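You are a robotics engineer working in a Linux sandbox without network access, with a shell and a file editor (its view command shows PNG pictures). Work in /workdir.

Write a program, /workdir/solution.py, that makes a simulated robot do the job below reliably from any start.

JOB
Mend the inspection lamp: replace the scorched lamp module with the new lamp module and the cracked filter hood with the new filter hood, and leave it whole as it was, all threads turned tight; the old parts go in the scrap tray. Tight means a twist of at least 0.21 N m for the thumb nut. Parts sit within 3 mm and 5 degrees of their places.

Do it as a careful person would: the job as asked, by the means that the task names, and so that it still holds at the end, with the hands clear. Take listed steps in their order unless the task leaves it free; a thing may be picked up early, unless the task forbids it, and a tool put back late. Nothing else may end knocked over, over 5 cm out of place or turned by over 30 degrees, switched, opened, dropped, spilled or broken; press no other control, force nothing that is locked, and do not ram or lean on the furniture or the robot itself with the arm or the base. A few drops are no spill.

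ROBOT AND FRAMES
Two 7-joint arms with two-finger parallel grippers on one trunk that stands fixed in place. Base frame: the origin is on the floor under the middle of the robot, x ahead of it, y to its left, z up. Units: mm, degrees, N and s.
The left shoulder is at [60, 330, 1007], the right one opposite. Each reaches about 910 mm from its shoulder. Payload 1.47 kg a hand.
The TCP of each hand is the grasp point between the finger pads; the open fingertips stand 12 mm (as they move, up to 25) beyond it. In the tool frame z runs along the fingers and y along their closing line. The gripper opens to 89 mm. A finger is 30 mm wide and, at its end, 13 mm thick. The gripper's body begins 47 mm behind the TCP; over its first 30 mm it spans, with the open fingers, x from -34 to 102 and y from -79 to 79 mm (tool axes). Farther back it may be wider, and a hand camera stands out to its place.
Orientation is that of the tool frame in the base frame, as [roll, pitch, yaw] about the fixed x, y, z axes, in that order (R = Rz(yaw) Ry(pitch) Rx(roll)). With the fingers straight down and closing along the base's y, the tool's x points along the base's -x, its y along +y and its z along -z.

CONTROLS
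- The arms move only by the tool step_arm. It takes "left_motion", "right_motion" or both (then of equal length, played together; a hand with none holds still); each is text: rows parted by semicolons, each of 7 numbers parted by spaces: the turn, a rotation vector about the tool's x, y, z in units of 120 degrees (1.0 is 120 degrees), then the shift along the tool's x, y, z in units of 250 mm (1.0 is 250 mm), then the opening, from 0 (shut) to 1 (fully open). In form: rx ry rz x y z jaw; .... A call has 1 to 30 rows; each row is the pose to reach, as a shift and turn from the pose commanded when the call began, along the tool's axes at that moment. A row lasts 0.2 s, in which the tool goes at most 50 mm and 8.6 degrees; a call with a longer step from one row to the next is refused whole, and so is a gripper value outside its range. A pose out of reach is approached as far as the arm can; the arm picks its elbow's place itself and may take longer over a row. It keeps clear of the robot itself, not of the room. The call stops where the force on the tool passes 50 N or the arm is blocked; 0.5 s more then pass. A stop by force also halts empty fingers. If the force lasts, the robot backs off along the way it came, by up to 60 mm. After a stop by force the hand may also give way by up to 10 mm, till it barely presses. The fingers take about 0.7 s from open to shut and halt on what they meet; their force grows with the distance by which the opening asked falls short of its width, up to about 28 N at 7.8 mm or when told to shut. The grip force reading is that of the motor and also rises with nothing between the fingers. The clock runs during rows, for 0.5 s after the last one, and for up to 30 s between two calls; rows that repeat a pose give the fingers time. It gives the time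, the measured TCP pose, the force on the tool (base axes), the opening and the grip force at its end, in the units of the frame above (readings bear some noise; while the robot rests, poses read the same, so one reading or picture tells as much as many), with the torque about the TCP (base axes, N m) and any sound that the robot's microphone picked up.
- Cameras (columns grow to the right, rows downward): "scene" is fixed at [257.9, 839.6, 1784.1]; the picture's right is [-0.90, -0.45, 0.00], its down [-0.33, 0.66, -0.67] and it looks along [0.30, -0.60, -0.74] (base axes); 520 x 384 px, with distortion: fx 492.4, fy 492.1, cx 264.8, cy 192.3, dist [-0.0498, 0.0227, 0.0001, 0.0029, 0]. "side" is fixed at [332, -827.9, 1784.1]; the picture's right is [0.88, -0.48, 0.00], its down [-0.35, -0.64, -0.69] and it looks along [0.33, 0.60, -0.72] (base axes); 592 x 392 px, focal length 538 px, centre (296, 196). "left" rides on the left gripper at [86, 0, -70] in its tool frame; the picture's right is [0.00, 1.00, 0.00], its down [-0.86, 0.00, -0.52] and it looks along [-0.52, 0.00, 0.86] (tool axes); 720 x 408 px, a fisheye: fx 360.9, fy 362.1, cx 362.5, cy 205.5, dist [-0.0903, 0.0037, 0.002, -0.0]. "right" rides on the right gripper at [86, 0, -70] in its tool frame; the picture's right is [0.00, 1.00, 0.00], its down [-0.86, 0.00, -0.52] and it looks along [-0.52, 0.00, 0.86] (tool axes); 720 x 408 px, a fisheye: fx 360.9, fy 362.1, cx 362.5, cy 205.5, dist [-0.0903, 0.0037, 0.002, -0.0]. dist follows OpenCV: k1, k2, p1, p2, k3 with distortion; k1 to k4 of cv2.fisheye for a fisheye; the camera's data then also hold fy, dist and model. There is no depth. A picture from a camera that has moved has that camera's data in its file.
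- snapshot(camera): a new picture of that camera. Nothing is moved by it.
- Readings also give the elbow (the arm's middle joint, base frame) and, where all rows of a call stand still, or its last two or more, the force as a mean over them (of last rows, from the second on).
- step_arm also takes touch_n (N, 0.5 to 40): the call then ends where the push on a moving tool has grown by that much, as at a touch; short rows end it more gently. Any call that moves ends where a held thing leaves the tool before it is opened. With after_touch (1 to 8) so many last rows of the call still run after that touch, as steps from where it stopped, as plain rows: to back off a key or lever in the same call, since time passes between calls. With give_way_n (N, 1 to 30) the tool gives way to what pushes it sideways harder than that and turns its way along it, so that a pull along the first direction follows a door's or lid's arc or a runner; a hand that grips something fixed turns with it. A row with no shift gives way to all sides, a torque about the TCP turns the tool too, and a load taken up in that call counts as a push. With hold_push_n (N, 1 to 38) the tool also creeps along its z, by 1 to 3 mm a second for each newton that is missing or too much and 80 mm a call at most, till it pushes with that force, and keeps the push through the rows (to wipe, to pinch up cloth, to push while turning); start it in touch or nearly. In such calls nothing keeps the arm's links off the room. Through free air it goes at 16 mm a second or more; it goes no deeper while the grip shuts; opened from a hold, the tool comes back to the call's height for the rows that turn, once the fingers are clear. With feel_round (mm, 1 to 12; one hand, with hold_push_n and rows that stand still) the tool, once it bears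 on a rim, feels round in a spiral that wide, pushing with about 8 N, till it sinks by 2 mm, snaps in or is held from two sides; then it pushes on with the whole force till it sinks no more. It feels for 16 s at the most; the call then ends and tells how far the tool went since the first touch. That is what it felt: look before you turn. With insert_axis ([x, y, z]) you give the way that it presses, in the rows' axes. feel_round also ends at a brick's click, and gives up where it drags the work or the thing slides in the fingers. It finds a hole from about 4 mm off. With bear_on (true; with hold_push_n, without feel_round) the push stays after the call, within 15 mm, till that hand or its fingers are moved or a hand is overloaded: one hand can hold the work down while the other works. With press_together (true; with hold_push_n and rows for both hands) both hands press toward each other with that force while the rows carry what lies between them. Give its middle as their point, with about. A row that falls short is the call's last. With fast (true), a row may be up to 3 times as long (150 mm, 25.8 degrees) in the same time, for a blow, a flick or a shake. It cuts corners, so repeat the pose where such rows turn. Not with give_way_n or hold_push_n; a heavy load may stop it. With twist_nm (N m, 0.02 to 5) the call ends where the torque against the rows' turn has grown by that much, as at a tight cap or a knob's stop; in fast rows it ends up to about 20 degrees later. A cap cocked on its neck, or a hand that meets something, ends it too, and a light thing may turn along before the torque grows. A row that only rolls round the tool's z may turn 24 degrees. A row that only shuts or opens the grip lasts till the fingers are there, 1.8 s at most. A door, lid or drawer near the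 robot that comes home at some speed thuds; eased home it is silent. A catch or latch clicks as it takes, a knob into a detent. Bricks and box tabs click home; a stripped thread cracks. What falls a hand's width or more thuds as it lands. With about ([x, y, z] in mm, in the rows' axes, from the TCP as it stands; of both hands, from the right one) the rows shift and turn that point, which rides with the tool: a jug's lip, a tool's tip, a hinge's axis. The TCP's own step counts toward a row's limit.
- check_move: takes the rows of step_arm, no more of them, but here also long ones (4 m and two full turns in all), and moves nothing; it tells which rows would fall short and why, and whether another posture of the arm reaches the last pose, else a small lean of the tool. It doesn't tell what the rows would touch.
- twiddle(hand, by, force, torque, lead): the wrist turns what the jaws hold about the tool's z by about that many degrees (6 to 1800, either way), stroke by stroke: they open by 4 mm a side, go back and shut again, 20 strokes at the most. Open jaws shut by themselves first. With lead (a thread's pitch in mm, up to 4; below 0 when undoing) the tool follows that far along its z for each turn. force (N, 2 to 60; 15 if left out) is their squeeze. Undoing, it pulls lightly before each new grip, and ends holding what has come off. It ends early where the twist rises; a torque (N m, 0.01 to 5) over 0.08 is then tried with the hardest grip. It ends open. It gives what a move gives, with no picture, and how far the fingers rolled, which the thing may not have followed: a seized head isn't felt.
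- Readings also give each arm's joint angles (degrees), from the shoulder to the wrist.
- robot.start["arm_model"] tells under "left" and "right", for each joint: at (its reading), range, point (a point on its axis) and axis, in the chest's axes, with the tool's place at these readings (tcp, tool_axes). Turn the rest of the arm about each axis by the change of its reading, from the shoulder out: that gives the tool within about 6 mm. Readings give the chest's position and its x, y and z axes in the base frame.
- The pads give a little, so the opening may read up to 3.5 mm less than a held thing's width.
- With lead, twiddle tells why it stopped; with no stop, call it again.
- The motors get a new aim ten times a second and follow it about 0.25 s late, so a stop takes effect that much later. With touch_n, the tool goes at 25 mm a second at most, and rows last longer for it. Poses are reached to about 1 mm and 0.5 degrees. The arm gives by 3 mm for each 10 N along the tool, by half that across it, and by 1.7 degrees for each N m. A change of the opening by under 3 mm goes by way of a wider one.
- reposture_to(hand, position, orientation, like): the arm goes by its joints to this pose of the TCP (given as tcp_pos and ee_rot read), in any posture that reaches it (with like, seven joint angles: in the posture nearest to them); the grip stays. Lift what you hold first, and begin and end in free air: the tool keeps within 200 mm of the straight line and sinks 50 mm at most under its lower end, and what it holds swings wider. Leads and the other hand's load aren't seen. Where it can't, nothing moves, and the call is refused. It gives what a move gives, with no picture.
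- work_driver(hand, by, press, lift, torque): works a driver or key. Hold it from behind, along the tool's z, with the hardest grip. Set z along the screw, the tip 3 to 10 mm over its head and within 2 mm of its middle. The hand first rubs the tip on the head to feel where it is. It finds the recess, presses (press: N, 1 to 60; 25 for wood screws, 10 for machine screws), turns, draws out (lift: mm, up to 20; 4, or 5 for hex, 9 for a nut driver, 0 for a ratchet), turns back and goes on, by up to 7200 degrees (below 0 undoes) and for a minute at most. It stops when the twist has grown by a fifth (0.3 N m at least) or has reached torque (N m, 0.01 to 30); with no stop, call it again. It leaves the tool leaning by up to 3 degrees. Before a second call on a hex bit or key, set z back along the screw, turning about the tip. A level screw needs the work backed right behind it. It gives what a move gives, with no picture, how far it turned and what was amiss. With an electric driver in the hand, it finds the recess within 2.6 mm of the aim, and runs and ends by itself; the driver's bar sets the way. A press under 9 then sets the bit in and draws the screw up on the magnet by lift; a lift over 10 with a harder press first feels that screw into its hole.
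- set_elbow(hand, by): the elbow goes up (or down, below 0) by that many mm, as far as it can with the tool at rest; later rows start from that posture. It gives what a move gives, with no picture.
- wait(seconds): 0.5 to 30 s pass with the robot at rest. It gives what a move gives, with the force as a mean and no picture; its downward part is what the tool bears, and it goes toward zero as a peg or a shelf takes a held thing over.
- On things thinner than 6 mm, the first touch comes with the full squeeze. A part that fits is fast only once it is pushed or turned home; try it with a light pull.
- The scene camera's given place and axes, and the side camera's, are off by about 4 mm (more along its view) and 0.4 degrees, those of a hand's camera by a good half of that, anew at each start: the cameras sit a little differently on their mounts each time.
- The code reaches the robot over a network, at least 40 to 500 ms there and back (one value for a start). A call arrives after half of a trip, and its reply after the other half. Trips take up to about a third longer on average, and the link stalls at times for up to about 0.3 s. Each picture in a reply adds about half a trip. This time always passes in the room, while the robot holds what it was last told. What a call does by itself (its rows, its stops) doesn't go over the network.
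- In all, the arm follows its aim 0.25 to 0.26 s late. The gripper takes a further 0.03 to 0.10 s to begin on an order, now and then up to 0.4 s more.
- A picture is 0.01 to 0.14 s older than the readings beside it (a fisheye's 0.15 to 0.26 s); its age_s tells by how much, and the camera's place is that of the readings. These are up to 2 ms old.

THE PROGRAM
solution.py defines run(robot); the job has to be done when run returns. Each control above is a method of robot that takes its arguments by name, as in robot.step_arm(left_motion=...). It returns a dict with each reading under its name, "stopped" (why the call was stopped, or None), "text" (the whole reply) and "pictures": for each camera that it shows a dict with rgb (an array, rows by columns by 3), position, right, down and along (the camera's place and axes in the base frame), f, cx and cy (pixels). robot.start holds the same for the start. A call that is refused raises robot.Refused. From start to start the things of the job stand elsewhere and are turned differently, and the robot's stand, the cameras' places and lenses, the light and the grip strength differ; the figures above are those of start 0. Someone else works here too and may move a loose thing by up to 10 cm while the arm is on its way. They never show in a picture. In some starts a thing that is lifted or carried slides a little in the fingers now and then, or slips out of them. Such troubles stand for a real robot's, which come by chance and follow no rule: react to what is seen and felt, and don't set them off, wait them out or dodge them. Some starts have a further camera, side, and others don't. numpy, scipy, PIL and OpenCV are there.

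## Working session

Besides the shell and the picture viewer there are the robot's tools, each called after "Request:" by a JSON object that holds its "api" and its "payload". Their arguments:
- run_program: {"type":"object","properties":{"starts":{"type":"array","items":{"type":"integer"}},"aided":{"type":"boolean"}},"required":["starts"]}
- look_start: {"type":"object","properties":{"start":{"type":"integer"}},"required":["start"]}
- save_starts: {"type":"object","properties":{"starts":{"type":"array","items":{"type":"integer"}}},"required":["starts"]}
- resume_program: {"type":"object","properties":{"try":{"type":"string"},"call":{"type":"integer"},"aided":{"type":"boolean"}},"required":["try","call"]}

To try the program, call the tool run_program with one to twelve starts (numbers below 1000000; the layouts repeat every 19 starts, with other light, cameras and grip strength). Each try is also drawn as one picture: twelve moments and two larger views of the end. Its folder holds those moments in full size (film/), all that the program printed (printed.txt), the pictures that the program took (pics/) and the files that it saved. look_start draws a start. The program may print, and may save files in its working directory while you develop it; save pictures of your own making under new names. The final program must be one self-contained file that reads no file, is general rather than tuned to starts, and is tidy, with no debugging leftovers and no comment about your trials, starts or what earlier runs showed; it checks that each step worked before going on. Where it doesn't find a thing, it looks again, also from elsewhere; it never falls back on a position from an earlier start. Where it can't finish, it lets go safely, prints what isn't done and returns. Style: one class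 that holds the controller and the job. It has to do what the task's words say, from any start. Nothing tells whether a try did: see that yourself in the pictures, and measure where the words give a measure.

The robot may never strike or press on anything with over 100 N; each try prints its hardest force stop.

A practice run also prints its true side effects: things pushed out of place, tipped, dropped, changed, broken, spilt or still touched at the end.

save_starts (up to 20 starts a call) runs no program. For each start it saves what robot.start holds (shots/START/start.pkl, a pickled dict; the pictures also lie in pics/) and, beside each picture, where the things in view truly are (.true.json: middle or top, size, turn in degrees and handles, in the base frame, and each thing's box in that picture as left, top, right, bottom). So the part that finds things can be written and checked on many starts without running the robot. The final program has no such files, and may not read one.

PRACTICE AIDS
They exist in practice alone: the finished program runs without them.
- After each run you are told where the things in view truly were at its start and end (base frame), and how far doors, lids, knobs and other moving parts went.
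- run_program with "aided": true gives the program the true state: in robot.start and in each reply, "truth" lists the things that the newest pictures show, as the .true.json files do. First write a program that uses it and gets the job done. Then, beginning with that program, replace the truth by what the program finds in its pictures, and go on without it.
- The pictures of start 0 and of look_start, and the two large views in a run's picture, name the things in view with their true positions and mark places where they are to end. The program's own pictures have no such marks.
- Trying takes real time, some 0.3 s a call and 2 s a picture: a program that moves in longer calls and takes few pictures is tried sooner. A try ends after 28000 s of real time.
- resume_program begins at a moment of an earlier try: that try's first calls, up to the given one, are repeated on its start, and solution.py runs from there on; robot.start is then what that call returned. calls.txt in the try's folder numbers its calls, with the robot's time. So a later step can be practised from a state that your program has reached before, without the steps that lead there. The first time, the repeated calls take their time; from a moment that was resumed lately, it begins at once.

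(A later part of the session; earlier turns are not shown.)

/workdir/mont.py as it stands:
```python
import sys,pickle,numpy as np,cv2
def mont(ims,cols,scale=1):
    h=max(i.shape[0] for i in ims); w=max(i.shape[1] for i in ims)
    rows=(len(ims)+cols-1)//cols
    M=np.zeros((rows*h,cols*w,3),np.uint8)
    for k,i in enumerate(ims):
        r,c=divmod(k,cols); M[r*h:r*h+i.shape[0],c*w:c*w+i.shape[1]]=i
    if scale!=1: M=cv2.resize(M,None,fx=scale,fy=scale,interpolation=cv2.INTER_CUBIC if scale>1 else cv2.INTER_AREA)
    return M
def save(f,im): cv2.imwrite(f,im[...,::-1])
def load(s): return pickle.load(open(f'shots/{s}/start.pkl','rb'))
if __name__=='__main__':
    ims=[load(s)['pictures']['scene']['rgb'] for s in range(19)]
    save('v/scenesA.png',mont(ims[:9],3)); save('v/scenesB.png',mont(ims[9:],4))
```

```bash
cd /workdir && sed -n 1,400p src/e_robot.py
```

```text
# ---------------------------------------------------------------- the robot and its job

SIDES = {"left": 1, "right": -1}
SHOULDER = (60.0, 330.0, 0.0)   # in the chest's axes, for the left arm
WRIST_BACK, WRIST_ASIDE = 246.8, 76.0
WORK_REACH, FULL_REACH = 638.0, 643.0    # from the shoulder to the wrist
FULL_OPENING = 89.0
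TRAVEL_HEIGHT, SURVEY_HEIGHT = 150.0, 330.0    # of the TCP over the table
STROKE = (30.0, 300.0)          # wrist angles between which a nut is turned
TIGHT = 0.21                    # N m
MAP_CELL, MAP_SIZE = 4.0, 301
TRIES = 12


class LampRepair:
    """Controls the robot and does the job."""

    def __init__(self, robot):
        self.robot = robot
        self.reading = dict(robot.start)
        chest = frame(self.reading["chest position"], np.transpose(self.reading["chest axes"]))
        self.shoulder = {hand: apply(chest, np.multiply(SHOULDER, (1, side, 1))) for hand, side in SIDES.items()}
        self.aim = {hand: self.tool(hand) for hand in SIDES}
        self.opening = {hand: FULL_OPENING for hand in SIDES}
        self.mount = {hand: np.eye(4) for hand in SIDES}
        self.heard = ""
        self.lamp = make_part("lamp", dict(size=(230, 80, HOUSING_TOP), edges=self.lamp_edges, least=0.35))
        self.tray = make_part("scrap tray", TRAY)
        self.nuts = [make_part("thumb nut", NUT, seat=np.array([x, 0, NUT_SEAT])) for x in STUD_PLACES]
        self.old_hood = make_part("cracked hood", HOOD, seat=HOOD_SEAT * UP)
        self.new_hood = make_part("new hood", HOOD)
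        self.old_module = make_part("scorched module", SCORCHED)
        self.new_module = make_part("new module", MODULE)
        self.parts = [*self.nuts, self.old_hood, self.new_hood, self.old_module, self.new_module]
        self.socket = None
        self.bare = None
        self.map_corner = None

    @property
    def table(self):
        return self.lamp.pose[2, 3]

    # ------------------------------------------------------------ moving

    def tool(self, hand):
        """The measured pose of a hand."""
        rotation = Rotation.from_euler("xyz", self.reading[f"{hand}_ee_rot"], degrees=True)
        return frame(self.reading[f"{hand}_tcp_pos"], rotation.as_matrix())

    def stretch(self, hand, tool):
        """How far the wrist is from the shoulder at this pose."""
        along = tool[:3, 2]
        back = tool[:3, 3] - WRIST_BACK * along - self.shoulder[hand]
        return np.hypot(norm(back - (back @ along) * along) - WRIST_ASIDE, back @ along)

    def reachable(self, hand, tool):
        """The pose, drawn toward the shoulder as far as the arm needs it."""
        for _ in range(8):
            back = (self.shoulder[hand] - tool[:3, 3]) * (1, 1, 0)
            tool = moved(tool, max(0.0, self.stretch(hand, tool) - FULL_REACH) * back / norm(back))
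        return tool

    def yaw_at(self, hand, position, wrist):
        """The tool's yaw at a wrist angle, which counts from the arm's own direction."""
        return heading(position - self.shoulder[hand]) + SIDES[hand] * wrist

    def play(self, hand, poses, **options):
        """Go through the poses, one to a row. False if the hand was stopped on the way."""
        for first in range(0, len(poses), 30):
            steps = [inv(self.aim[hand]) @ pose for pose in poses[first:first + 30]]
            rows = [[*Rotation.from_matrix(step[:3, :3]).as_rotvec(degrees=True) / 120, *step[:3, 3] / 250,
                     self.opening[hand] / FULL_OPENING] for step in steps]
            motion = ";".join(" ".join(f"{value:.5f}" for value in row) for row in rows)
            reply = self.robot.step_arm(**{f"{hand}_motion": motion}, **options)
            self.reading.update(reply)
            self.heard += "".join(line for line in reply["text"].splitlines() if line.startswith("heard"))
            asked, measured = self.aim[hand] @ steps[-1], self.tool(hand)
            if reply["stopped"] or "out of reach" in reply["text"] or "hold_push_n" in options:
                self.aim[hand] = measured
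                return not reply["stopped"] and "out of reach" not in reply["text"]
            self.aim[hand] = moved(asked, 0.3 * (measured - asked)[:3, 3])
        return True

    def move(self, hand, target, step=30.0, rest=0, **options):
        """Go straight to a pose, turning the way that the wrist allows, and rest there some rows."""
        start = self.aim[hand]
        (yaw_from, lean_from), (yaw_to, lean_to) = yaw_and_lean(start), yaw_and_lean(target)
        wrist = 180 + self.reading[f"{hand}_joint angles"][6]
        yaw_from = nearest_angle(yaw_from, self.yaw_at(hand, start[:3, 3], wrist))
        yaw_to = nearest_angle(yaw_to, self.yaw_at(hand, target[:3, 3], 160))
        shift = (target - start)[:3, 3]
        count = int(max(norm(shift) / step, np.hypot(yaw_to - yaw_from, norm(lean_to - lean_from)) / 8)) + 1
        poses = [self.reachable(hand, frame(start[:3, 3] + u * shift, tool_axes(yaw_from + u * (yaw_to - yaw_from))
                                            @ turn(*(lean_from + u * (lean_to - lean_from)))))
                 for u in np.arange(1, count + 1) / count]
        return self.play(hand, poses + poses[-1:] * rest, **options)

    def shift(self, hand, by, **options):
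        return self.move(hand, moved(self.aim[hand], by), **options)

    def grip(self, hand, opening):
        self.opening[hand] = opening
        self.play(hand, [self.aim[hand]])

    def rise(self, hand):
        """Go straight up to where the hand and its load clear the lamp."""
        missing = self.table + TRAVEL_HEIGHT - self.aim[hand][2, 3] if self.lamp.pose is not None else 0
        return missing < 3 or self.shift(hand, missing * UP, step=20)

    def park(self, hand):
        """Take a hand out of the way, to its own side."""
        pose = frame(self.shoulder[hand] + (290, 120 * SIDES[hand], 50), tool_axes(30 * SIDES[hand]))
        if apart(pose, self.aim[hand]) > 20:
            self.rise(hand)
            self.move(hand, pose)

    def travel(self, hand, tool):
        """Go over the top of things to a place above this pose, with the other hand out of the way."""
        self.park("left" if hand == "right" else "right")
        above = moved(tool, max(0.0, self.table + TRAVEL_HEIGHT - tool[2, 3]) * UP)
        return self.rise(hand) and self.move(hand, above, rest=1)

    def roll(self, hand, axis, angle, step, lead=0.0, **options):
        """Turn the hand about an upright axis, rising by the lead for each turn to the left."""
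        start, count = self.aim[hand], int(np.ceil(abs(angle) / step))
        poses = [upright(axis + lead * a / 360 * UP, a) @ frame(-axis) @ start
                 for a in angle * np.arange(1, count + 1) / count]
        return self.play(hand, poses, **options)

    # ------------------------------------------------------------ seeing

    def look(self, hand, masked=True):
        """A view from a hand's camera; as a rule without the fingers and what they hold."""
        view = make_view(self.robot.snapshot(camera=hand)["pictures"][hand])
        view.camera = view.camera @ self.mount[hand]
        if masked:
            hide_hand(view, self.tool(hand), self.reading[f"{hand}_width"])
            for part in self.parts:
                if part.hand == hand:
                    hide(view, apply(self.tool(hand) @ inv(part.hold), body_points(part) * 1.08))
        return view

    def look_at(self, hand, point, rotation, place):
        """A view with the point at that place in the tool's frame, or as near as the arm can."""
        self.travel(hand, frame(point - rotation @ place, rotation))
        return self.look(hand)

    def survey(self, hand, spots):
        """Views from high over these spots."""
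        self.opening[hand] = FULL_OPENING
        return [self.look_at(hand, np.array([x, y, self.table]), tool_axes(0), (-90, 0, SURVEY_HEIGHT))
                for x, y in spots]

    def on_show(self):
        """The parts that can be seen in the lamp."""
        fitted = [part for part in self.parts if part.seat is not None]
        covered = any(not part.round for part in fitted)
        return [part for part in fitted if not covered or part.seat[2] > SOCKET_FLOOR]

    def lamp_edges(self, eye):
        """The edge model of the lamp as it stands: its fitted parts and its bare studs."""
        pieces = [(part.edges, part.seat) for part in self.on_show()]
        pieces += [(stud_edges, np.array([x, 0, 0])) for x, nut in zip(STUD_PLACES, self.nuts) if nut.seat is None]
        return [(channel, rows + np.pad(place, (0, 6))) for edges, place in pieces for channel, rows in edges(eye - place)]

    def put_down(self, part, pose):
        """Note a part's pose; what the lamp or the tray carries goes along with it."""
        for other in self.parts:
            if part is self.lamp and other.seat is not None:
                other.pose = pose @ frame(other.seat)
            elif part is self.tray and part.pose is not None and other.hand is None and self.in_tray(other):
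                other.pose = pose @ inv(part.pose) @ other.pose
        part.pose = pose

    def over(self, thing, pose, margin=0.0):
        """Whether a pose lies over the lamp or the tray."""
        if thing.pose is None or pose is None:
            return False
        return np.all(np.abs((inv(thing.pose) @ pose)[:2, 3]) < np.divide(thing.size[:2], 2) + margin)

    def in_tray(self, part):
        return self.over(self.tray, part.pose, -10) and part.pose[2, 3] < self.table + TRAY_FLOOR + 25

    def guesses(self, view, part, level):
        """Poses that a view suggests for the part, turned as like the last known one as may be."""
        if part is self.lamp:
            poses = [upright(pose[:3, 3], heading((part.pose if piece.round else pose)[:, 0]))
                     for piece in self.on_show() for pose in guess_poses(view, piece, level + piece.seat[2])]
        else:
            poses = guess_poses(view, part, level)
        last = 0.0 if part.pose is None else heading(part.pose[:, 0])
        poses = [upright(pose[:3, 3], last if part.round else nearest_angle(heading(pose[:, 0]), last, 180))
                 for pose in poses]
        if part is self.lamp:
            poses = [pose @ frame(-piece.seat) for pose in poses for piece in self.on_show()
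                     if abs(pose[2, 3] - piece.seat[2] - level) < 1]
        return poses

    def track(self, views, part, rise=0.0):
        """Measure a part that is about where it was; `rise` is the doubt about its height."""
        starts = [part.pose] + [frame(pose[:3, 3], part.pose[:3, :3])
                                for pose in self.guesses(views[0], part, part.pose[2, 3])
                                if 1.5 < apart(pose, part.pose) < 15]
        freedom = (3, 3, rise, 0, 0, 0) if part.round else (3, 3, rise, 0, rise / 2, 3)
        found = max((fit(views, part.edges, start, freedom) for start in starts), key=lambda f: f.count)
        if found.share < part.least or found.count < 15:
            return False
        self.put_down(part, found.pose)
        return True

    def identify(self, views, part):
        """Find a part anywhere in the views: two of them must agree, and it must rest on something."""
        loose = part in self.parts
        levels = (0, SOCKET_FLOOR + 4, NUT_SEAT) if loose and part.pose is not None else (0,)
        sights = [(view, pose) for view in views for level in levels
                  for pose in self.guesses(view, part, self.table + level)
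                  if level == 0 or self.over(self.lamp, pose, 10)]
        twins = [other for other in self.parts
                 if other is not part and other.edges is part.edges and other.pose is not None]
        freedom = (6, 6, 10, 0, 0, 0) if part.round else (6, 6, 10, 3, 3, 5) if loose else (6, 6, 0, 0, 0, 5)
        matches = []
        for (first, pose), (second, other) in combinations(sights, 2):
            if (first is second or norm((pose - other)[:3, 3]) > 14
                    or any(norm((pose - known.pose)[:3, 3]) < 14 for known in matches)):
                continue
            found = fit([first, second], part.edges, pose, freedom, reach=8)
            height = found.pose[2, 3] - self.table
            rests = (-5 < height < 6 or self.over(self.tray, found.pose, 10) and 0 < height < 30
                     or self.over(self.lamp, found.pose, 10) and 0 < height < STUD_TOP + 5)
            if (rests and found.share > part.least + 0.05 and found.doubt < 2.5
                    and all(apart(found.pose, twin.pose) > 20 for twin in twins)):
                floor = TRAY_FLOOR if loose and self.over(self.tray, found.pose) else 0.0
                if abs(height - floor) < 6 and tilt(found.pose) < 4:
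                    flat = upright([*found.pose[:2, 3], self.table + floor], heading(found.pose[:, 0]))
                    found = fit([first, second], part.edges, flat, np.multiply(freedom, (1, 1, 0, 0, 0, 1)), reach=6)
                matches.append(found)
        if not matches:
            return False
        best = min(matches, key=lambda f: -f.share if part.pose is None else apart(f.pose, part.pose))
        self.put_down(part, best.pose)
        return True

    def search(self, part):
        """Look for a part where it was last seen, then all over the table."""
        x, y = (self.lamp if part.pose is None else part).pose[:2, 3]
        hand = min(SIDES, key=lambda hand: norm(self.shoulder[hand][:2] - (x, y)))
        rounds = [(hand, [(x, y - 60), (x, y + 60)]), (hand, [(x + 70, y + 60), (x + 70, y - 60)])]
        x, y = self.lamp.pose[:2, 3]
        for ahead, hand in product((0, 110, -90), sorted(SIDES, key=lambda other: other != hand)):
            rounds.append((hand, [(x + ahead, y + SIDES[hand] * aside) for aside in (0, 130, 260)]))
        for hand, spots in rounds:
            views = self.survey(hand, spots)
            if part is not self.lamp and not self.track(views, self.lamp):
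                self.identify(views, self.lamp)
            if self.identify(views, part):
                return
        raise RuntimeError(f"the {part.name} is nowhere to be seen")

    def find_lamp(self):
        """Find the lamp in the first pictures, or else by looking about with both hands."""
        views = [make_view(picture) for picture in self.robot.start["pictures"].values()]
        for ahead, inward_by in product((360, 460, 260), (170, 40)):
            pose = locate_lamp(views)
            if pose is not None:
                return self.put_down(self.lamp, pose)
            views = views[:4]
            for hand, side in SIDES.items():
                self.move(hand, frame(self.shoulder[hand] + (ahead, -side * inward_by, 90), tool_axes(0)), rest=1)
                views.append(self.look(hand))
        raise RuntimeError("the lamp is nowhere to be seen")

    def calibrate(self, hand):
        """Survey this hand's side, and measure its camera's mount and the lamp in one fit."""
        x, y = self.lamp.pose[:2, 3]
        survey = self.survey(hand, [(x, y + SIDES[hand] * aside) for aside in (230, 80)])
        found = fit(survey, self.lamp.edges, self.lamp.pose, (15, 15, 15, 0, 0, 4), reach=14)
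        self.put_down(self.lamp, found.pose)
        nut = min(self.nuts, key=lambda nut: norm(nut.pose[:2, 3] - self.shoulder[hand][:2]))
        top = apply(nut.pose, nut.size[2] * UP)
        close = [self.look_at(hand, top, tool_axes(self.yaw_at(hand, top, wrist), lean), (0, 0, 75))
                 for wrist, lean in ((30, 30), (30, 0), (120, 0), (210, -20), (210, 0), (300, 0))]
        found = fit(survey + close, self.lamp.edges, self.lamp.pose, (9, 9, 9, 0, 0, 3), reach=7,
                    mount_freedom=(2, 2, 3, 0.25, 0.25, 0.25))
        if found.share < 0.55:
            raise RuntimeError(f"the {hand} camera does not show the lamp as expected")
        self.mount[hand] = found.mount
        self.put_down(self.lamp, found.pose)
        for view in survey + close:
            view.camera = view.camera @ found.mount
        return survey

    def map_table(self, views):
        """Note where these views show bare table."""
        self.map_corner = self.lamp.pose[:3, 3] - MAP_CELL * (MAP_SIZE // 2) * np.array([1, 1, 0])
        cells = MAP_CELL * np.arange(MAP_SIZE)
        points = self.map_corner + box_points(cells, cells, [0])
        self.bare = np.any([sample(bare_table(view), project(view, points).reshape(MAP_SIZE, MAP_SIZE, 2))
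                            for view in views], axis=0).astype(np.uint8)

    def map_cells(self, points):
        return tuple(np.clip(np.round((points - self.map_corner)[:, :2] / MAP_CELL), 0, MAP_SIZE - 1).astype(int).T)

    # ------------------------------------------------------------ planning

    def obstacles(self, ignoring):
        """The known things as upright prisms: x, y, yaw, half length, half width, rounding, top."""
        things = [(self.lamp.pose, *self.lamp.size[:2], 0, HOUSING_TOP)]
        things += [(self.lamp.pose @ frame([x, 0, 0]), 0, 0, 8, STUD_TOP) for x in STUD_PLACES]
        length, width, height = self.tray.size
        for side in (-1, 1):
            things.append((self.tray.pose @ frame([side * (length / 2 - 3.5), 0, 0]), 7, width, 0, height))
            things.append((self.tray.pose @ frame([0, side * (width / 2 - 3.5), 0]), length, 7, 0, height))
        for part in self.parts:
            if part is not ignoring and part.pose is not None:
                length, width, height = part.size
                things.append((part.pose, *((0, 0, width / 2) if part.round else (length, width, 0)), height))
        return np.array([(*pose[:2, 3], np.radians(heading(pose[:, 0])), length / 2, width / 2, rounding,
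                          pose[2, 3] + height) for pose, length, width, rounding, height in things])

    @staticmethod
    def clearances(points, obstacles):
        """The least distance from the points to each obstacle."""
        x, y, yaw, half_length, half_width, rounding, top = obstacles.T[:, :, None]
        dx, dy = points[:, 0] - x, points[:, 1] - y
        along = np.maximum(np.abs(dx * np.cos(yaw) + dy * np.sin(yaw)) - half_length, 0)
        across = np.maximum(np.abs(dy * np.cos(yaw) - dx * np.sin(yaw)) - half_width, 0)
        return np.hypot(np.maximum(np.hypot(along, across) - rounding, 0), np.maximum(points[:, 2] - top, 0)).min(axis=1)

    def best_place(self, hand, part, hold, places):
        """Of these poses of the part and their like-looking turns, the easiest for the hand, with its cost."""
        obstacles, points = self.obstacles(part), hand_points(part.size[1])
        turns = [upright((0, 0, 0), yaw) for yaw in range(0, 360, 15 if part.round else 180)]
        best = np.inf, None
        for rank, place in enumerate(places):
            for pose in (place @ turned for turned in turns):
                tool = pose @ hold
                stretch = self.stretch(hand, tool)
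                if stretch > WORK_REACH:
                    continue
                wrist = nearest_angle(SIDES[hand] * (heading(-tool[:, 0]) - self.yaw_at(hand, tool[:3, 3], 0)), 160)
                cost = 0.2 * rank + max(0, stretch - 600) / 10 + abs(wrist - 60) / 30 + 6 * (not 10 < wrist < 330)
                if cost < best[0]:
                    room = self.clearances(apply(tool, points), obstacles)
                    cost += np.maximum(15 - room, 0).sum() if room.min() > 1.5 else np.inf
                    best = min(best, (cost, pose), key=lambda option: option[0])
        return best

    def plan(self, part, pose, places, grasps):
        """The hand, the turned pose and the grasp that best take the part from the pose to one of the places."""
        best_cost, best = np.inf, None
        for (lean, side_lean, tip_height), hand in product(grasps, SIDES):
            cost = 0.7 * abs(lean) + 1.5 * abs(side_lean)
            if cost < best_cost:
                to_take, turned = self.best_place(hand, part, grasp(part, lean, side_lean, tip_height), [pose])
                cost += to_take
            if cost < best_cost:
                cost += self.best_place(hand, part, grasp(part, lean, 0, tip_height), places)[0]
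            if cost < best_cost:
                best_cost, best = cost, (hand, turned, (lean, side_lean, tip_height))
        return best

    def has_room(self, part, pose, margin):
        return self.clearances(apply(pose, body_points(part)), self.obstacles(part)).min() > margin

    @staticmethod
    def footprint(part, margin):
        """Points that cover the part's underside and a margin around it."""
        length, width = np.divide(part.size[:2], 2) + margin
        points = box_points(np.arange(-length, length, 3), np.arange(-width, width, 3), [0])
        return points[norm(points, axis=1) < width] if part.round else points

    def table_places(self, part, near, fits=lambda pose: True, count=20):
        """Free places on the table, no farther from the robot than the lamp, the nearest first."""
        footprint = self.footprint(part, 30)
        spots = self.lamp.pose[:3, 3] + box_points(np.arange(-260, 41, 20), np.arange(-440, 441, 20), [0])
        places = []
        for spot, yaw in product(sorted(spots, key=lambda spot: norm(spot[:2] - near[:2, 3])),
                                 [0] if part.round else (90, 45, 135, 0)):
            pose = upright(spot, yaw)
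            if (self.bare[self.map_cells(apply(pose, footprint))].mean() > 0.995 and self.has_room(part, pose, 30)
                    and not self.over(self.tray, pose) and fits(pose)):
                places.append(pose)
                if len(places) == count:
                    break
        return places

    def tray_places(self, part):
        """Places in the tray that leave room for the other old part."""
        spots = product((0, -30, 30, -60, 60, -90, 90), (-39, 39, 0)) if part.round else ((0, -16), (0, 16))
        places = [self.tray.pose @ frame([x, y, TRAY_FLOOR]) for x, y in spots]
        return [pose for pose in places if self.has_room(part, pose, 8)]

    # ------------------------------------------------------------ picking and placing

    def gripping(self, hand, part):
        return -4.5 < self.reading[f"{hand}_width"] - part.size[1] < 2.5

    def let_go(self, part):
        """Open the fingers and go up; the part is taken to stay where the hand had it."""
```

```bash
cd /workdir && sed -n 400,770p src/e_robot.py; cat dev.py; cat vt.py
```

```text
        """Open the fingers and go up; the part is taken to stay where the hand had it."""
        hand = part.hand
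        part.pose, part.hand = self.tool(hand) @ inv(part.hold), None
        self.grip(hand, part.size[1] + 2 * GAP)
        self.rise(hand)

    def still_held(self, part):
        """Check by the fingers and the camera that the part is in the hand, and note how it sits there."""
        hand = part.hand
        if self.gripping(hand, part):
            view, expected = self.look(hand, masked=False), self.tool(hand) @ inv(part.hold)
            found = max((fit([view], part.edges, moved(expected, -slide * UP), part.play, reach=3)
                         for slide in (0, 3, 6, 9, 12)), key=lambda f: f.count)
            if found.share > part.least:
                part.hold = inv(found.pose) @ self.tool(hand)
            return True
        print(f"the {part.name} has slipped out of the {hand} hand")
        self.let_go(part)
        self.search(part)
        return False

    def close_on(self, hand, part, hold):
        """Come down over a part, following it by eye, and shut the fingers on it."""
        self.opening[hand] = part.size[1] + 2 * GAP
        self.travel(hand, part.pose @ hold)
        for height in (part.size[2] + 8, 0.0, None):
            before = part.pose
            if not self.track([self.look(hand)], part) or apart(before, part.pose) > (8 if height else 3):
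                break
            if height is None:
                self.move(hand, part.pose @ hold, step=2)
                self.grip(hand, 0.0)
                if self.gripping(hand, part):
                    return True
                self.grip(hand, part.size[1] + 2 * GAP)
            elif not self.move(hand, moved(part.pose @ hold, height * UP), step=10 if height else 3, rest=1, touch_n=5):
                break
        print(f"the {part.name} is not where it was")
        self.rise(hand)
        self.search(part)
        return False

    def take(self, part, hand, hold):
        """Note that the shut fingers have the part, centred between them, and lift it."""
        in_hand = inv(self.tool(hand)) @ part.pose
        part.hand, part.hold = hand, inv(frame(in_hand[:3, 3] * (1, 0, 1), hold[:3, :3].T))
        snapped_in = part.seat is not None and part.seat[2] == SOCKET_FLOOR
        if self.shift(hand, 24 * UP, step=2.5, touch_n=20 if snapped_in else 8):
            self.rise(hand)
        elif self.gripping(hand, part):
            print(f"the {part.name} does not come free")
            self.move(hand, part.pose @ part.hold, step=2, touch_n=5)
            self.let_go(part)
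            return False
        part.seat = None
        return self.still_held(part)

    def fetch(self, part, places):
        """Pick a part up so that it can go to one of the places; if no grasp does that, move it nearer."""
        choice = self.plan(part, part.pose, places, part.grasps)
        if choice is None:
            stops = self.table_places(part, frame((part.pose + places[0])[:3, 3] / 2), lambda pose: self.plan(
                part, pose, places, [g for g in part.grasps if g[1] == 0 and (g[0] == 0 or not part.round)]))
            choice = self.plan(part, part.pose, stops, part.grasps)
            if choice is None:
                raise RuntimeError(f"no hand can take the {part.name} to its place")
        else:
            stops = None
        hand, part.pose, (lean, side_lean, tip_height) = choice
        if not (self.close_on(hand, part, grasp(part, lean, side_lean, tip_height))
                and self.take(part, hand, grasp(part, lean, 0, tip_height))):
            return False
        if stops:
            self.lay_on_table(part, stops)
        return not stops

    def carry(self, part, places):
        """Carry the held part over the easiest of the places and give that place; None if that fails."""
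        _, place = self.best_place(part.hand, part, part.hold, places)
        if place is None:
            return None
        self.travel(part.hand, place @ part.hold)
        return place if self.still_held(part) else None

    def lower(self, part, place, entry):
        """Lower the held part till it touches; `entry` is the height at which it may first meet something.

        Gives how far over the place it is then, or None if it was lost.
        """
        hand = part.hand
        free = self.move(hand, moved(place @ part.hold, (entry + 12) * UP), step=10, rest=1, touch_n=6)
        if not self.still_held(part):
            return None
        if free:
            self.move(hand, moved(place @ part.hold, (entry + 4) * UP), step=4, touch_n=5)
            self.move(hand, moved(place @ part.hold, -4 * UP), step=1.2, touch_n=4)
        return (self.tool(hand) @ inv(part.hold))[2, 3] - place[2, 3]

    def release(self, part, place):
        """Let the part go and see that it has come to rest at the place."""
        hand = part.hand
        self.let_go(part)
        part.pose = place
        self.play(hand, [self.aim[hand]])
        if self.track([self.look(hand)], part):
            return True
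        self.search(part)
        return False

    def lay_on_table(self, part, places):
        """Lay the held part on one of these places, after a last look that it is bare."""
        while places and part.hand:
            place = self.carry(part, places)
            if place is None:
                return False
            view = self.look(part.hand)
            pixels = project(view, apply(place, self.footprint(part, 22)))
            if (sample(view.clear, pixels) > sample(bare_table(view), pixels)).mean() < 0.02:
                height = self.lower(part, place, 0)
                if height is not None and abs(height) < 3.5:
                    return self.release(part, place)
            places = [other for other in places if apart(other, place) > 45]
        return False

    def lay_in_tray(self, part):
        place = self.carry(part, self.tray_places(part))
        if place is None:
            return False
        if not self.track([self.look(part.hand)], self.tray) or not self.over(self.tray, place, -15):
            self.lay_on_table(part, self.table_places(part, place))
            self.search(self.tray)
            return False
        place = self.carry(part, self.tray_places(part))
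        height = None if place is None else self.lower(part, place, 0)
        return height is not None and height < 5 and self.release(part, place)

    def bring(self, part, places, deliver, done):
        """Fetch and deliver a part until that is done, whatever goes wrong on the way."""
        for _ in range(TRIES):
            if done():
                return
            if part.hand or self.fetch(part, places()):
                if not deliver() and part.hand:
                    self.lay_on_table(part, self.table_places(part, self.aim[part.hand]))
        if not done():
            raise RuntimeError(f"the {part.name} could not be brought to its place")

    # ------------------------------------------------------------ the lamp

    def measure_lamp(self, part, place):
        """Measure the lamp with the hand that holds the part, looking past it from beside the lamp."""
        hand, rotation = part.hand, (place @ part.hold)[:3, :3]
        toward_robot = -np.sign(rotation[0, 1])
        point = apply(self.lamp.pose, HOUSING_TOP * UP)
        views = [self.look_at(hand, point, rotation, (ahead, -toward_robot * 95, 135)) for ahead in (45, -5)]
        return self.track(views, self.lamp)

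    def find_scorched(self):
        """See which of the three modules in the open lamp is the scorched one."""
        hand = min(SIDES, key=lambda hand: norm(self.shoulder[hand][:2] - self.lamp.pose[:2, 3]))
        self.opening[hand] = FULL_OPENING
        seats = [np.array([x, 0, SOCKET_FLOOR]) for x in SOCKET_PLACES]
        for ahead in (20, 60, -10):
            view = self.look_at(hand, apply(self.lamp.pose, HOUSING_TOP * UP), tool_axes(0), (ahead, 0, 140))
            tops = [apply(self.lamp.pose, arc(seat + 21 * UP, 9)[:, :3]) for seat in seats]
            light = [np.median(sample(view.rgb, project(view, top))) for top in tops]
            dullest, *sound = np.argsort(light)
            if light[dullest] < 0.6 * light[sound[0]]:
                self.socket = self.old_module.seat = seats[dullest]
                self.parts += [make_part("sound module", MODULE, seat=seats[k]) for k in sound]
                self.put_down(self.lamp, self.lamp.pose)
                self.track([view], self.lamp)
                return
            self.search(self.lamp)
        raise RuntimeError("no module looks scorched")

    def stud_grip(self, hand, axis, wrist):
        """The tool's pose for gripping a nut whose underside's middle is at `axis`."""
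        return upright(axis, self.yaw_at(hand, axis, wrist)) @ grasp(self.nuts[0], *NUT["grasps"][0])

    def unscrew(self, nut):
        """Turn a nut off its stud, stroke by stroke, and end with it in the hand."""
        hand = min(SIDES, key=lambda hand: norm(self.shoulder[hand][:2] - nut.pose[:2, 3]))
        first, last = STROKE[::SIDES[hand]]
        self.opening[hand] = nut.size[1] + 2 * GAP
        for _ in range(3):
            top = apply(nut.pose, nut.size[2] * UP)
            views = [self.look_at(hand, top, tool_axes(self.yaw_at(hand, top, wrist)), (0, 0, 60))
                     for wrist in ((first + last) / 2 + (last - first) / 6, first)]
            if self.track(views, self.lamp) and self.track(views, nut) and self.move(
                    hand, self.stud_grip(hand, nut.pose[:3, 3], first), step=4, touch_n=5):
                break
            self.search(self.lamp)
        else:
            raise RuntimeError("the fingers do not get around a thumb nut")
        seat, angle = nut.pose[:3, 3], abs(last - first)
        for stroke in range(1, 17):
            self.grip(hand, 0.0)
            if not self.gripping(hand, nut):
                raise RuntimeError("the fingers have missed a thumb nut")
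            self.roll(hand, seat, angle, 22.5, PITCH)
            risen = min(THREAD_LENGTH, stroke * angle / 360 * PITCH)
            nut.pose = upright(seat + risen * UP, self.yaw_at(hand, seat, last))
            if risen == THREAD_LENGTH and self.shift(hand, 4 * UP, step=0.8, touch_n=4):
                nut.pose = moved(nut.pose, 4 * UP)
                return self.take(nut, hand, grasp(nut, *NUT["grasps"][0]))
            self.move(hand, self.stud_grip(hand, seat + risen * UP, last), step=2)
            self.grip(hand, nut.size[1] + 2 * GAP)
            self.roll(hand, seat, -angle, 22.5)
        raise RuntimeError("a thumb nut does not come off")

    def take_nut_off(self, nut):
        self.unscrew(nut)
        places = lambda: self.table_places(nut, moved(nut.pose, (-60, 0, 0)))
        self.bring(nut, places, lambda: self.lay_on_table(nut, places()),
                   lambda: nut.hand is None and nut.pose[2, 3] < self.table + 6)

    def scrap(self, part):
        self.bring(part, lambda: self.tray_places(part), lambda: self.lay_in_tray(part),
                   lambda: part.hand is None and self.in_tray(part))

    def fit_part(self, part, seat, seat_it):
        """Bring a part to its seat in the lamp; `seat_it` sets it in there."""
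        def deliver():
            _, place = self.best_place(part.hand, part, part.hold, [self.lamp.pose @ frame(seat)])
            if place is None:
                return False
            turned = inv(self.lamp.pose) @ place
            if not self.measure_lamp(part, place):
                if self.still_held(part):
                    self.lay_on_table(part, self.table_places(part, place))
                    self.search(self.lamp)
                return False
            place = self.lamp.pose @ turned
            self.travel(part.hand, place @ part.hold)
            if self.still_held(part) and seat_it(part, place):
                part.seat = seat
            return part.seat is not None

        self.bring(part, lambda: [self.lamp.pose @ frame(seat)], deliver, lambda: part.seat is not None)

    def seated(self, part, place):
        """Let go of a part in the lamp and see that it is at its place, in height too."""
        hand = part.hand
        self.let_go(part)
        part.pose = place
        self.play(hand, [self.aim[hand]])
        if self.track([self.look(hand)], part, rise=2) and norm((part.pose - place)[:3, 3]) < 3:
            return True
        self.search(part)
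        return False

    def press_in(self, module, place):
        """Press the held module into its socket till it snaps in."""
        hand, self.heard = module.hand, ""
        height = self.lower(module, place, HOUSING_TOP - SOCKET_FLOOR)
        if height is None or height > HOUSING_TOP - SOCKET_FLOOR + 4:
            return False
        for push in (15, 20):
            if "snap" not in self.heard:
                self.play(hand, [self.aim[hand]] * 5, hold_push_n=push, **({"feel_round": 4} if height > 5 else {}))
                height = (self.tool(hand) @ inv(module.hold))[2, 3] - place[2, 3]
        return "snap" in self.heard and self.seated(module, place)

    def set_over_studs(self, hood, place):
        """Ease the held hood down over both studs."""
        hand, entry = hood.hand, STUD_TOP - NUT_SEAT + 4
        for miss in [(0, 0), (1.5, 0), (-1.5, 0), (0, 1.5), (0, -1.5)]:
            height = self.lower(hood, place @ frame([*miss, 0]), entry)
            if height is None:
                return False
            if height < entry - 4:
                return self.seated(hood, place)
            self.shift(hand, 8 * UP, step=3)
        return False

    def start_on_stud(self, nut, place):
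        """Set the held nut over its stud, down to where the thread begins."""
        hand, entry = nut.hand, STUD_TOP - NUT_SEAT - THREAD_LENGTH
        ring = [(0, 0)] + [1.4 * turn(z=angle)[:2, 0] for angle in (0, 180, 60, 240, 120, 300)]
        self.move(hand, moved(place @ nut.hold, 32 * UP), step=10, rest=1, touch_n=6)
        stud = fit([self.look(hand)], stud_edges, moved(place, (self.table - place[2, 3]) * UP), (1, 1, 0, 0, 0, 0), 2.5)
        if stud.share > 0.4:
            place = moved(stud.pose, (place[2, 3] - self.table) * UP)
        for miss in ring:
            height = self.lower(nut, place @ frame([*miss, 0]), entry)
            if height is None:
                return False
            if height < entry / 2:
                nut.pose, nut.hand = place, None
                self.grip(hand, nut.size[1] + 2 * GAP)
                return True
            self.shift(hand, 8 * UP, step=3)
        return False

    def screw_down(self, nut):
        """Run the nut that sits on its stud down to the hood, and tighten it."""
        hand = min(SIDES, key=lambda hand: apart(self.aim[hand], nut.pose))
        first, last = STROKE[::-SIDES[hand]]
        axis, angle = nut.pose[:3, 3], abs(last - first)
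        for stroke in range(16):
            underside = axis - min(THREAD_LENGTH, stroke * angle / 360 * PITCH) * UP
            wrist = 180 + self.reading[f"{hand}_joint angles"][6]
            now = nearest_angle(yaw_and_lean(self.aim[hand])[0], self.yaw_at(hand, axis, wrist))
            self.roll(hand, axis, self.yaw_at(hand, axis, first) - now, 22.5)
            self.move(hand, self.stud_grip(hand, underside, first), step=2)
            self.grip(hand, 0.0)
            if not self.gripping(hand, nut):
                raise RuntimeError("the fingers have missed a thumb nut")
            if not self.roll(hand, axis, -angle, 12, PITCH, twist_nm=0.12):
                break
            self.grip(hand, nut.size[1] + 2 * GAP)
        else:
            raise RuntimeError("a thumb nut does not run down its stud")
        self.grip(hand, nut.size[1] + 2 * GAP)
        self.roll(hand, axis, 60 if stroke else 0.1, 22.5)
        self.grip(hand, 0.0)
        tight = not self.roll(hand, axis, -40, 2, twist_nm=TIGHT + 0.06)
        self.grip(hand, nut.size[1] + 2 * GAP)
        self.rise(hand)
        if not tight:
            raise RuntimeError("a thumb nut does not get tight")
        nut.seat = nut.seat - THREAD_LENGTH * UP
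        self.put_down(self.lamp, self.lamp.pose)

    def put_nut_on(self, nut, along):
        self.fit_part(nut, np.array([along, 0, NUT_SEAT + THREAD_LENGTH]), self.start_on_stud)
        self.screw_down(nut)

    # ------------------------------------------------------------ the job

    def get_bearings(self):
        self.find_lamp()
        views = self.calibrate("right") + self.calibrate("left")
        self.map_table(views)
        for part in (self.tray, self.new_hood, self.new_module):
            if not self.identify(views, part):
                self.search(part)

    def steps(self):
        return [("look the work over", self.get_bearings),
                *[("take a thumb nut off", lambda nut=nut: self.take_nut_off(nut)) for nut in self.nuts[::-1]],
                ("put the cracked hood in the tray", lambda: self.scrap(self.old_hood)),
                ("find the scorched module", self.find_scorched),
                ("put the scorched module in the tray", lambda: self.scrap(self.old_module)),
                ("fit the new module", lambda: self.fit_part(self.new_module, self.socket, self.press_in)),
                ("fit the new hood", lambda: self.fit_part(self.new_hood, HOOD_SEAT * UP, self.set_over_studs)),
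                *[("put a thumb nut on and tighten it", lambda nut=nut, x=x: self.put_nut_on(nut, x))
                  for nut, x in zip(self.nuts[::-1], STUD_PLACES[::-1])]]

    def run(self):
        steps = self.steps()
        try:
            while steps:
                steps[0][1]()
                steps.pop(0)
            print("the lamp is mended")
        except (RuntimeError, self.robot.Refused) as trouble:
            print(f"cannot go on: {trouble}")
            print("not done: " + "; ".join(name for name, _ in steps))
        for hand in SIDES:
            self.park(hand)


def run(robot):
    LampRepair(robot).run()
import sys,pickle,functools,traceback,time
sys.path.insert(0,'/workdir')
import numpy as np, main
from main import *
np.set_printoptions(suppress=True,precision=1,linewidth=200)
NAMES={'lamp':'lamp housing','cracked hood':'cracked filter hood','new hood':'filter hood','new module':'lamp module','scorched module':'scorched lamp module','sound module':'lamp module'}
class Proxy:
    def __init__(s,r,out): s.r=r; s.start=r.start; s.Refused=r.Refused; s.truth=r.start.get('truth') or []; s.out=out; s.n=0; s.t=0
    def snapshot(s,camera):
        o=s.r.snapshot(camera=camera); s.n+=1; s.truth=o.get('truth') or []; s.pic=o['pictures'][camera]; return o
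    def step_arm(s,**k):
        o=s.r.step_arm(**k); s.n+=1; s.t=o['time']; h='left' if 'left_motion' in k else 'right'
        ex=[l[:130] for l in o['text'].split('\n') if l.startswith(('heard',h+' hand')) and 'as was asked' not in l]
        opt={a:b for a,b in k.items() if 'motion' not in a}
        s.out('   . %d %s n=%d %s z=%.1f w=%.1f F=%s Mz=%.2f %s %s'%(s.n,h[0],k[h+'_motion'].count(';')+1,opt or '',o[h+'_tcp_pos'][2],o[h+'_width'],np.array(o[h+'_wrist_force']),o[h+'_moment'][2],(o['stopped'] or '')[:70],ex or ''))
        return o
class Dev(LampRepair):
    def __init__(s,robot):
        s.f=open('trace.txt','w'); s.log=[]; s.depth=0; s.stack=[]
        super().__init__(Proxy(robot,s.out))
    def out(s,t): s.f.write('%6.1f %s\n'%(s.robot.t,t)); s.f.flush()
    def err(s,part,pose=None):
        pose=part.pose if pose is None else pose
        if pose is None: return ''
        h={'lamp':85}.get(part.name,part.size[2]); c=apply(pose,[0,0,h/2])
        T=[t for t in s.robot.truth if t['name']==NAMES.get(part.name,part.name)]
        if not T: return 'at %s'%c
        t=min(T,key=lambda t:norm(c-t['centre'])); return 'at %s err %s tilt %s%s'%(c,c-t['centre'],t.get('tilt'),'' if part.round or part is s.tray else ' dyaw %.1f'%nearest_angle(heading(pose[:,0])-t['yaw'],0,180))
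    def look(s,hand,masked=True):
        v=super().look(hand,masked)
        s.log.append(dict(n=s.robot.n,tag='/'.join(s.stack),hand=hand,pic={k:x for k,x in s.robot.pic.items() if k!='rgb'},tool=s.tool(hand),width=s.reading[hand+'_width'],truth=s.robot.truth,mount=s.mount[hand],lamp=s.lamp.pose,parts=[(p.name,p.pose,p.hand,p.hold,p.seat) for p in s.parts]))
        return v
def wrap(name):
    f=getattr(LampRepair,name)
    @functools.wraps(f)
    def g(s,*a,**k):
        parts=[x for x in a if isinstance(x,SimpleNamespace) and hasattr(x,'name')]; p=parts[0] if parts else None
        big=name not in('track','still_held','identify','plan')
        if big: s.out('>'+name+' '+(p.name if p else ' '.join(x for x in a if isinstance(x,str))))
        s.stack.append(name); t0=time.process_time()
        try: r=f(s,*a,**k)
        finally: s.stack.pop()
        if name=='plan':
            if 'table_places' not in s.stack: s.out(' plan %s %.1fs'%(r and (r[0],round(heading(r[1][:,0])),r[2]),time.process_time()-t0))
            return r
        if name=='calibrate': p=s.lamp
        txt='' if p is None else p.name+' '+s.err(p,s.tool(p.hand)@inv(p.hold) if p.hand else None)+(' hold %s'%inv(p.hold)[:3,3] if p.hand else '')
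        s.out('<%s %s %s %s'%(name,r if isinstance(r,(bool,float,np.bool_,type(None))) else '',txt,LAST[0] if not big else ''))
        return r
    setattr(Dev,name,g)
LAST=['']; _fit=main.fit
def fit2(*a,**k):
    f=_fit(*a,**k); LAST[0]=(LAST[0][-36:] if LAST[0] else '')+' [%.2f %d]'%(f.share,f.count); return f
main.fit=fit2
for n in WRAP if 'WRAP' in dir() else 'calibrate track identify search plan table_places still_held close_on take fetch lower release lay_on_table lay_in_tray measure_lamp find_scorched unscrew seated press_in set_over_studs start_on_stud screw_down tighten measure_stud set_upright inspect'.split():
    if hasattr(LampRepair,n): wrap(n)
def run(robot):
    s=Dev(robot)
    try: s.run()
    except Exception: print(traceback.format_exc()[-900:]); s.out(traceback.format_exc())
    finally: pickle.dump(s.log,open('log.pkl','wb')); print('time',s.robot.t)
import pickle,glob,json,sys
for f in ('a_geometry','b_pictures','c_edges','d_parts'): exec(open(f'/workdir/src/{f}.py').read())
from mont import mont,save
STARTS=(1,2,3,4,5,6,8,9,10,11,13,14)
def log(s): return pickle.load(open(f'/workdir/runs/016_start{s}/log.pkl','rb'))
def view_of(l,mount=None):
    v=make_view(l['pic']); 
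    if mount is not None: v.camera=v.camera@mount
    hide_hand(v,l['tool'],l['width']); return v
def tr(l,name):
    for t in l['truth']:
        if t['name']==name: return t
def tpose(t): return upright(np.array(t['centre'])-[0,0,t['size'][2]/2],t['yaw'])
def draw(v,model,pose,z=4,pad=15,box=None):
    edges=model(apply(inv(pose),v.camera[:3,3])); rows=np.vstack([r for _,r in edges]); px=project(v,apply(pose,rows[:,:3]))
    H,W=v.clear.shape; ok=(px[:,0]>0)&(px[:,0]<W)&(px[:,1]>0)&(px[:,1]<H)
    if box is None:
        if not ok.any(): return np.zeros((10,10,3),np.uint8)
        x0,y0=np.maximum(px[ok].min(0)-pad,0).astype(int); x1,y1=(px[ok].max(0)+pad).astype(int)
    else: x0,y0,x1,y1=box
    im=np.clip(v.rgb*160,0,255).astype(np.uint8); im[v.clear==0]=im[v.clear==0]//2+[0,40,40]
    im=cv2.resize(im[y0:y1,x0:x1],None,fx=z,fy=z,interpolation=cv2.INTER_CUBIC)
    for p in px[ok]: cv2.circle(im,tuple(np.round(((p-[x0,y0]+.5)*z-.5)).astype(int)),1,(0,255,0),-1)
    return im
```

```bash
cd /workdir; cat mont.py vw.py tools_truth.py; ls runs; nproc
```

```text
import sys,pickle,numpy as np,cv2
def mont(ims,cols,scale=1):
    h=max(i.shape[0] for i in ims); w=max(i.shape[1] for i in ims)
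    rows=(len(ims)+cols-1)//cols
    M=np.zeros((rows*h,cols*w,3),np.uint8)
    for k,i in enumerate(ims):
        r,c=divmod(k,cols); M[r*h:r*h+i.shape[0],c*w:c*w+i.shape[1]]=i
    if scale!=1: M=cv2.resize(M,None,fx=scale,fy=scale,interpolation=cv2.INTER_CUBIC if scale>1 else cv2.INTER_AREA)
    return M
def save(f,im): cv2.imwrite(f,im[...,::-1])
def load(s): return pickle.load(open(f'shots/{s}/start.pkl','rb'))
if __name__=='__main__':
    ims=[load(s)['pictures']['scene']['rgb'] for s in range(19)]
    save('v/scenesA.png',mont(ims[:9],3)); save('v/scenesB.png',mont(ims[9:],4))
import sys,glob,cv2,numpy as np
from mont import mont
# usage: vw.py run out cols scale ids...
run,out,cols,scale=sys.argv[1:5]
d=glob.glob(f'runs/{run}*')[0]
ims=[]
for i in sys.argv[5:]:
    crop=None
    if ':' in i: i,c=i.split(':'); crop=list(map(int,c.split(',')))
    for f in sorted(glob.glob(f'{d}/pics/{i}*.png')):
        im=cv2.imread(f)
        if crop: im=im[crop[1]:crop[3],crop[0]:crop[2]]
        im=cv2.resize(im,None,fx=float(scale),fy=float(scale),interpolation=cv2.INTER_CUBIC)
        cv2.putText(im,f.split('/')[-1][:-4],(5,15),0,0.5,(0,255,255),1)
        ims.append(im)
cv2.imwrite(f'v/{out}.png',mont(ims,int(cols)))
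import json,glob,pickle
def truth(s):
    T={}
    for f in sorted(glob.glob(f'shots/{s}/pics/*.true.json')):
        for t in json.load(open(f))['things']:
            k=t['name']; c=t.get('centre',t.get('top'))
            T.setdefault(k,{})[tuple(c)]=t
    return {k:list(v.values()) for k,v in T.items()}
if __name__=='__main__':
    for s in range(19):
        d=pickle.load(open(f'shots/{s}/start.pkl','rb'))
        print('==',s,list(d['pictures']),d['left_tcp_pos'],d['right_tcp_pos'],d['chest position'],d['pictures']['scene']['position'],d['pictures']['scene']['rgb'].shape,d['pictures']['left']['rgb'].shape,d['pictures']['left']['f'],d['pictures']['left'].get('model'))
        for k,v in sorted(truth(s).items()):
            for t in v: print('   ',k,t.get('centre',t.get('top')),t['size'],t['yaw'],t.get('foot_top_z'),{a:b for a,b in t.items() if a not in('name','centre','size','yaw','foot_top_z','box','tilt','top')})
002_start0
003_start18
004_start18
005_start18
006_start18
007_start18
008_start18
009_start18
010_start18
011_start18
012_start18
013_start18
014_start18
015_start18
016_start1
016_start10
016_start11
016_start13
016_start14
016_start2
016_start3
016_start4
016_start5
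016_start6
016_start8
016_start9
017_start18
017_start3
018_start18
018_start3
019_start3
2
```

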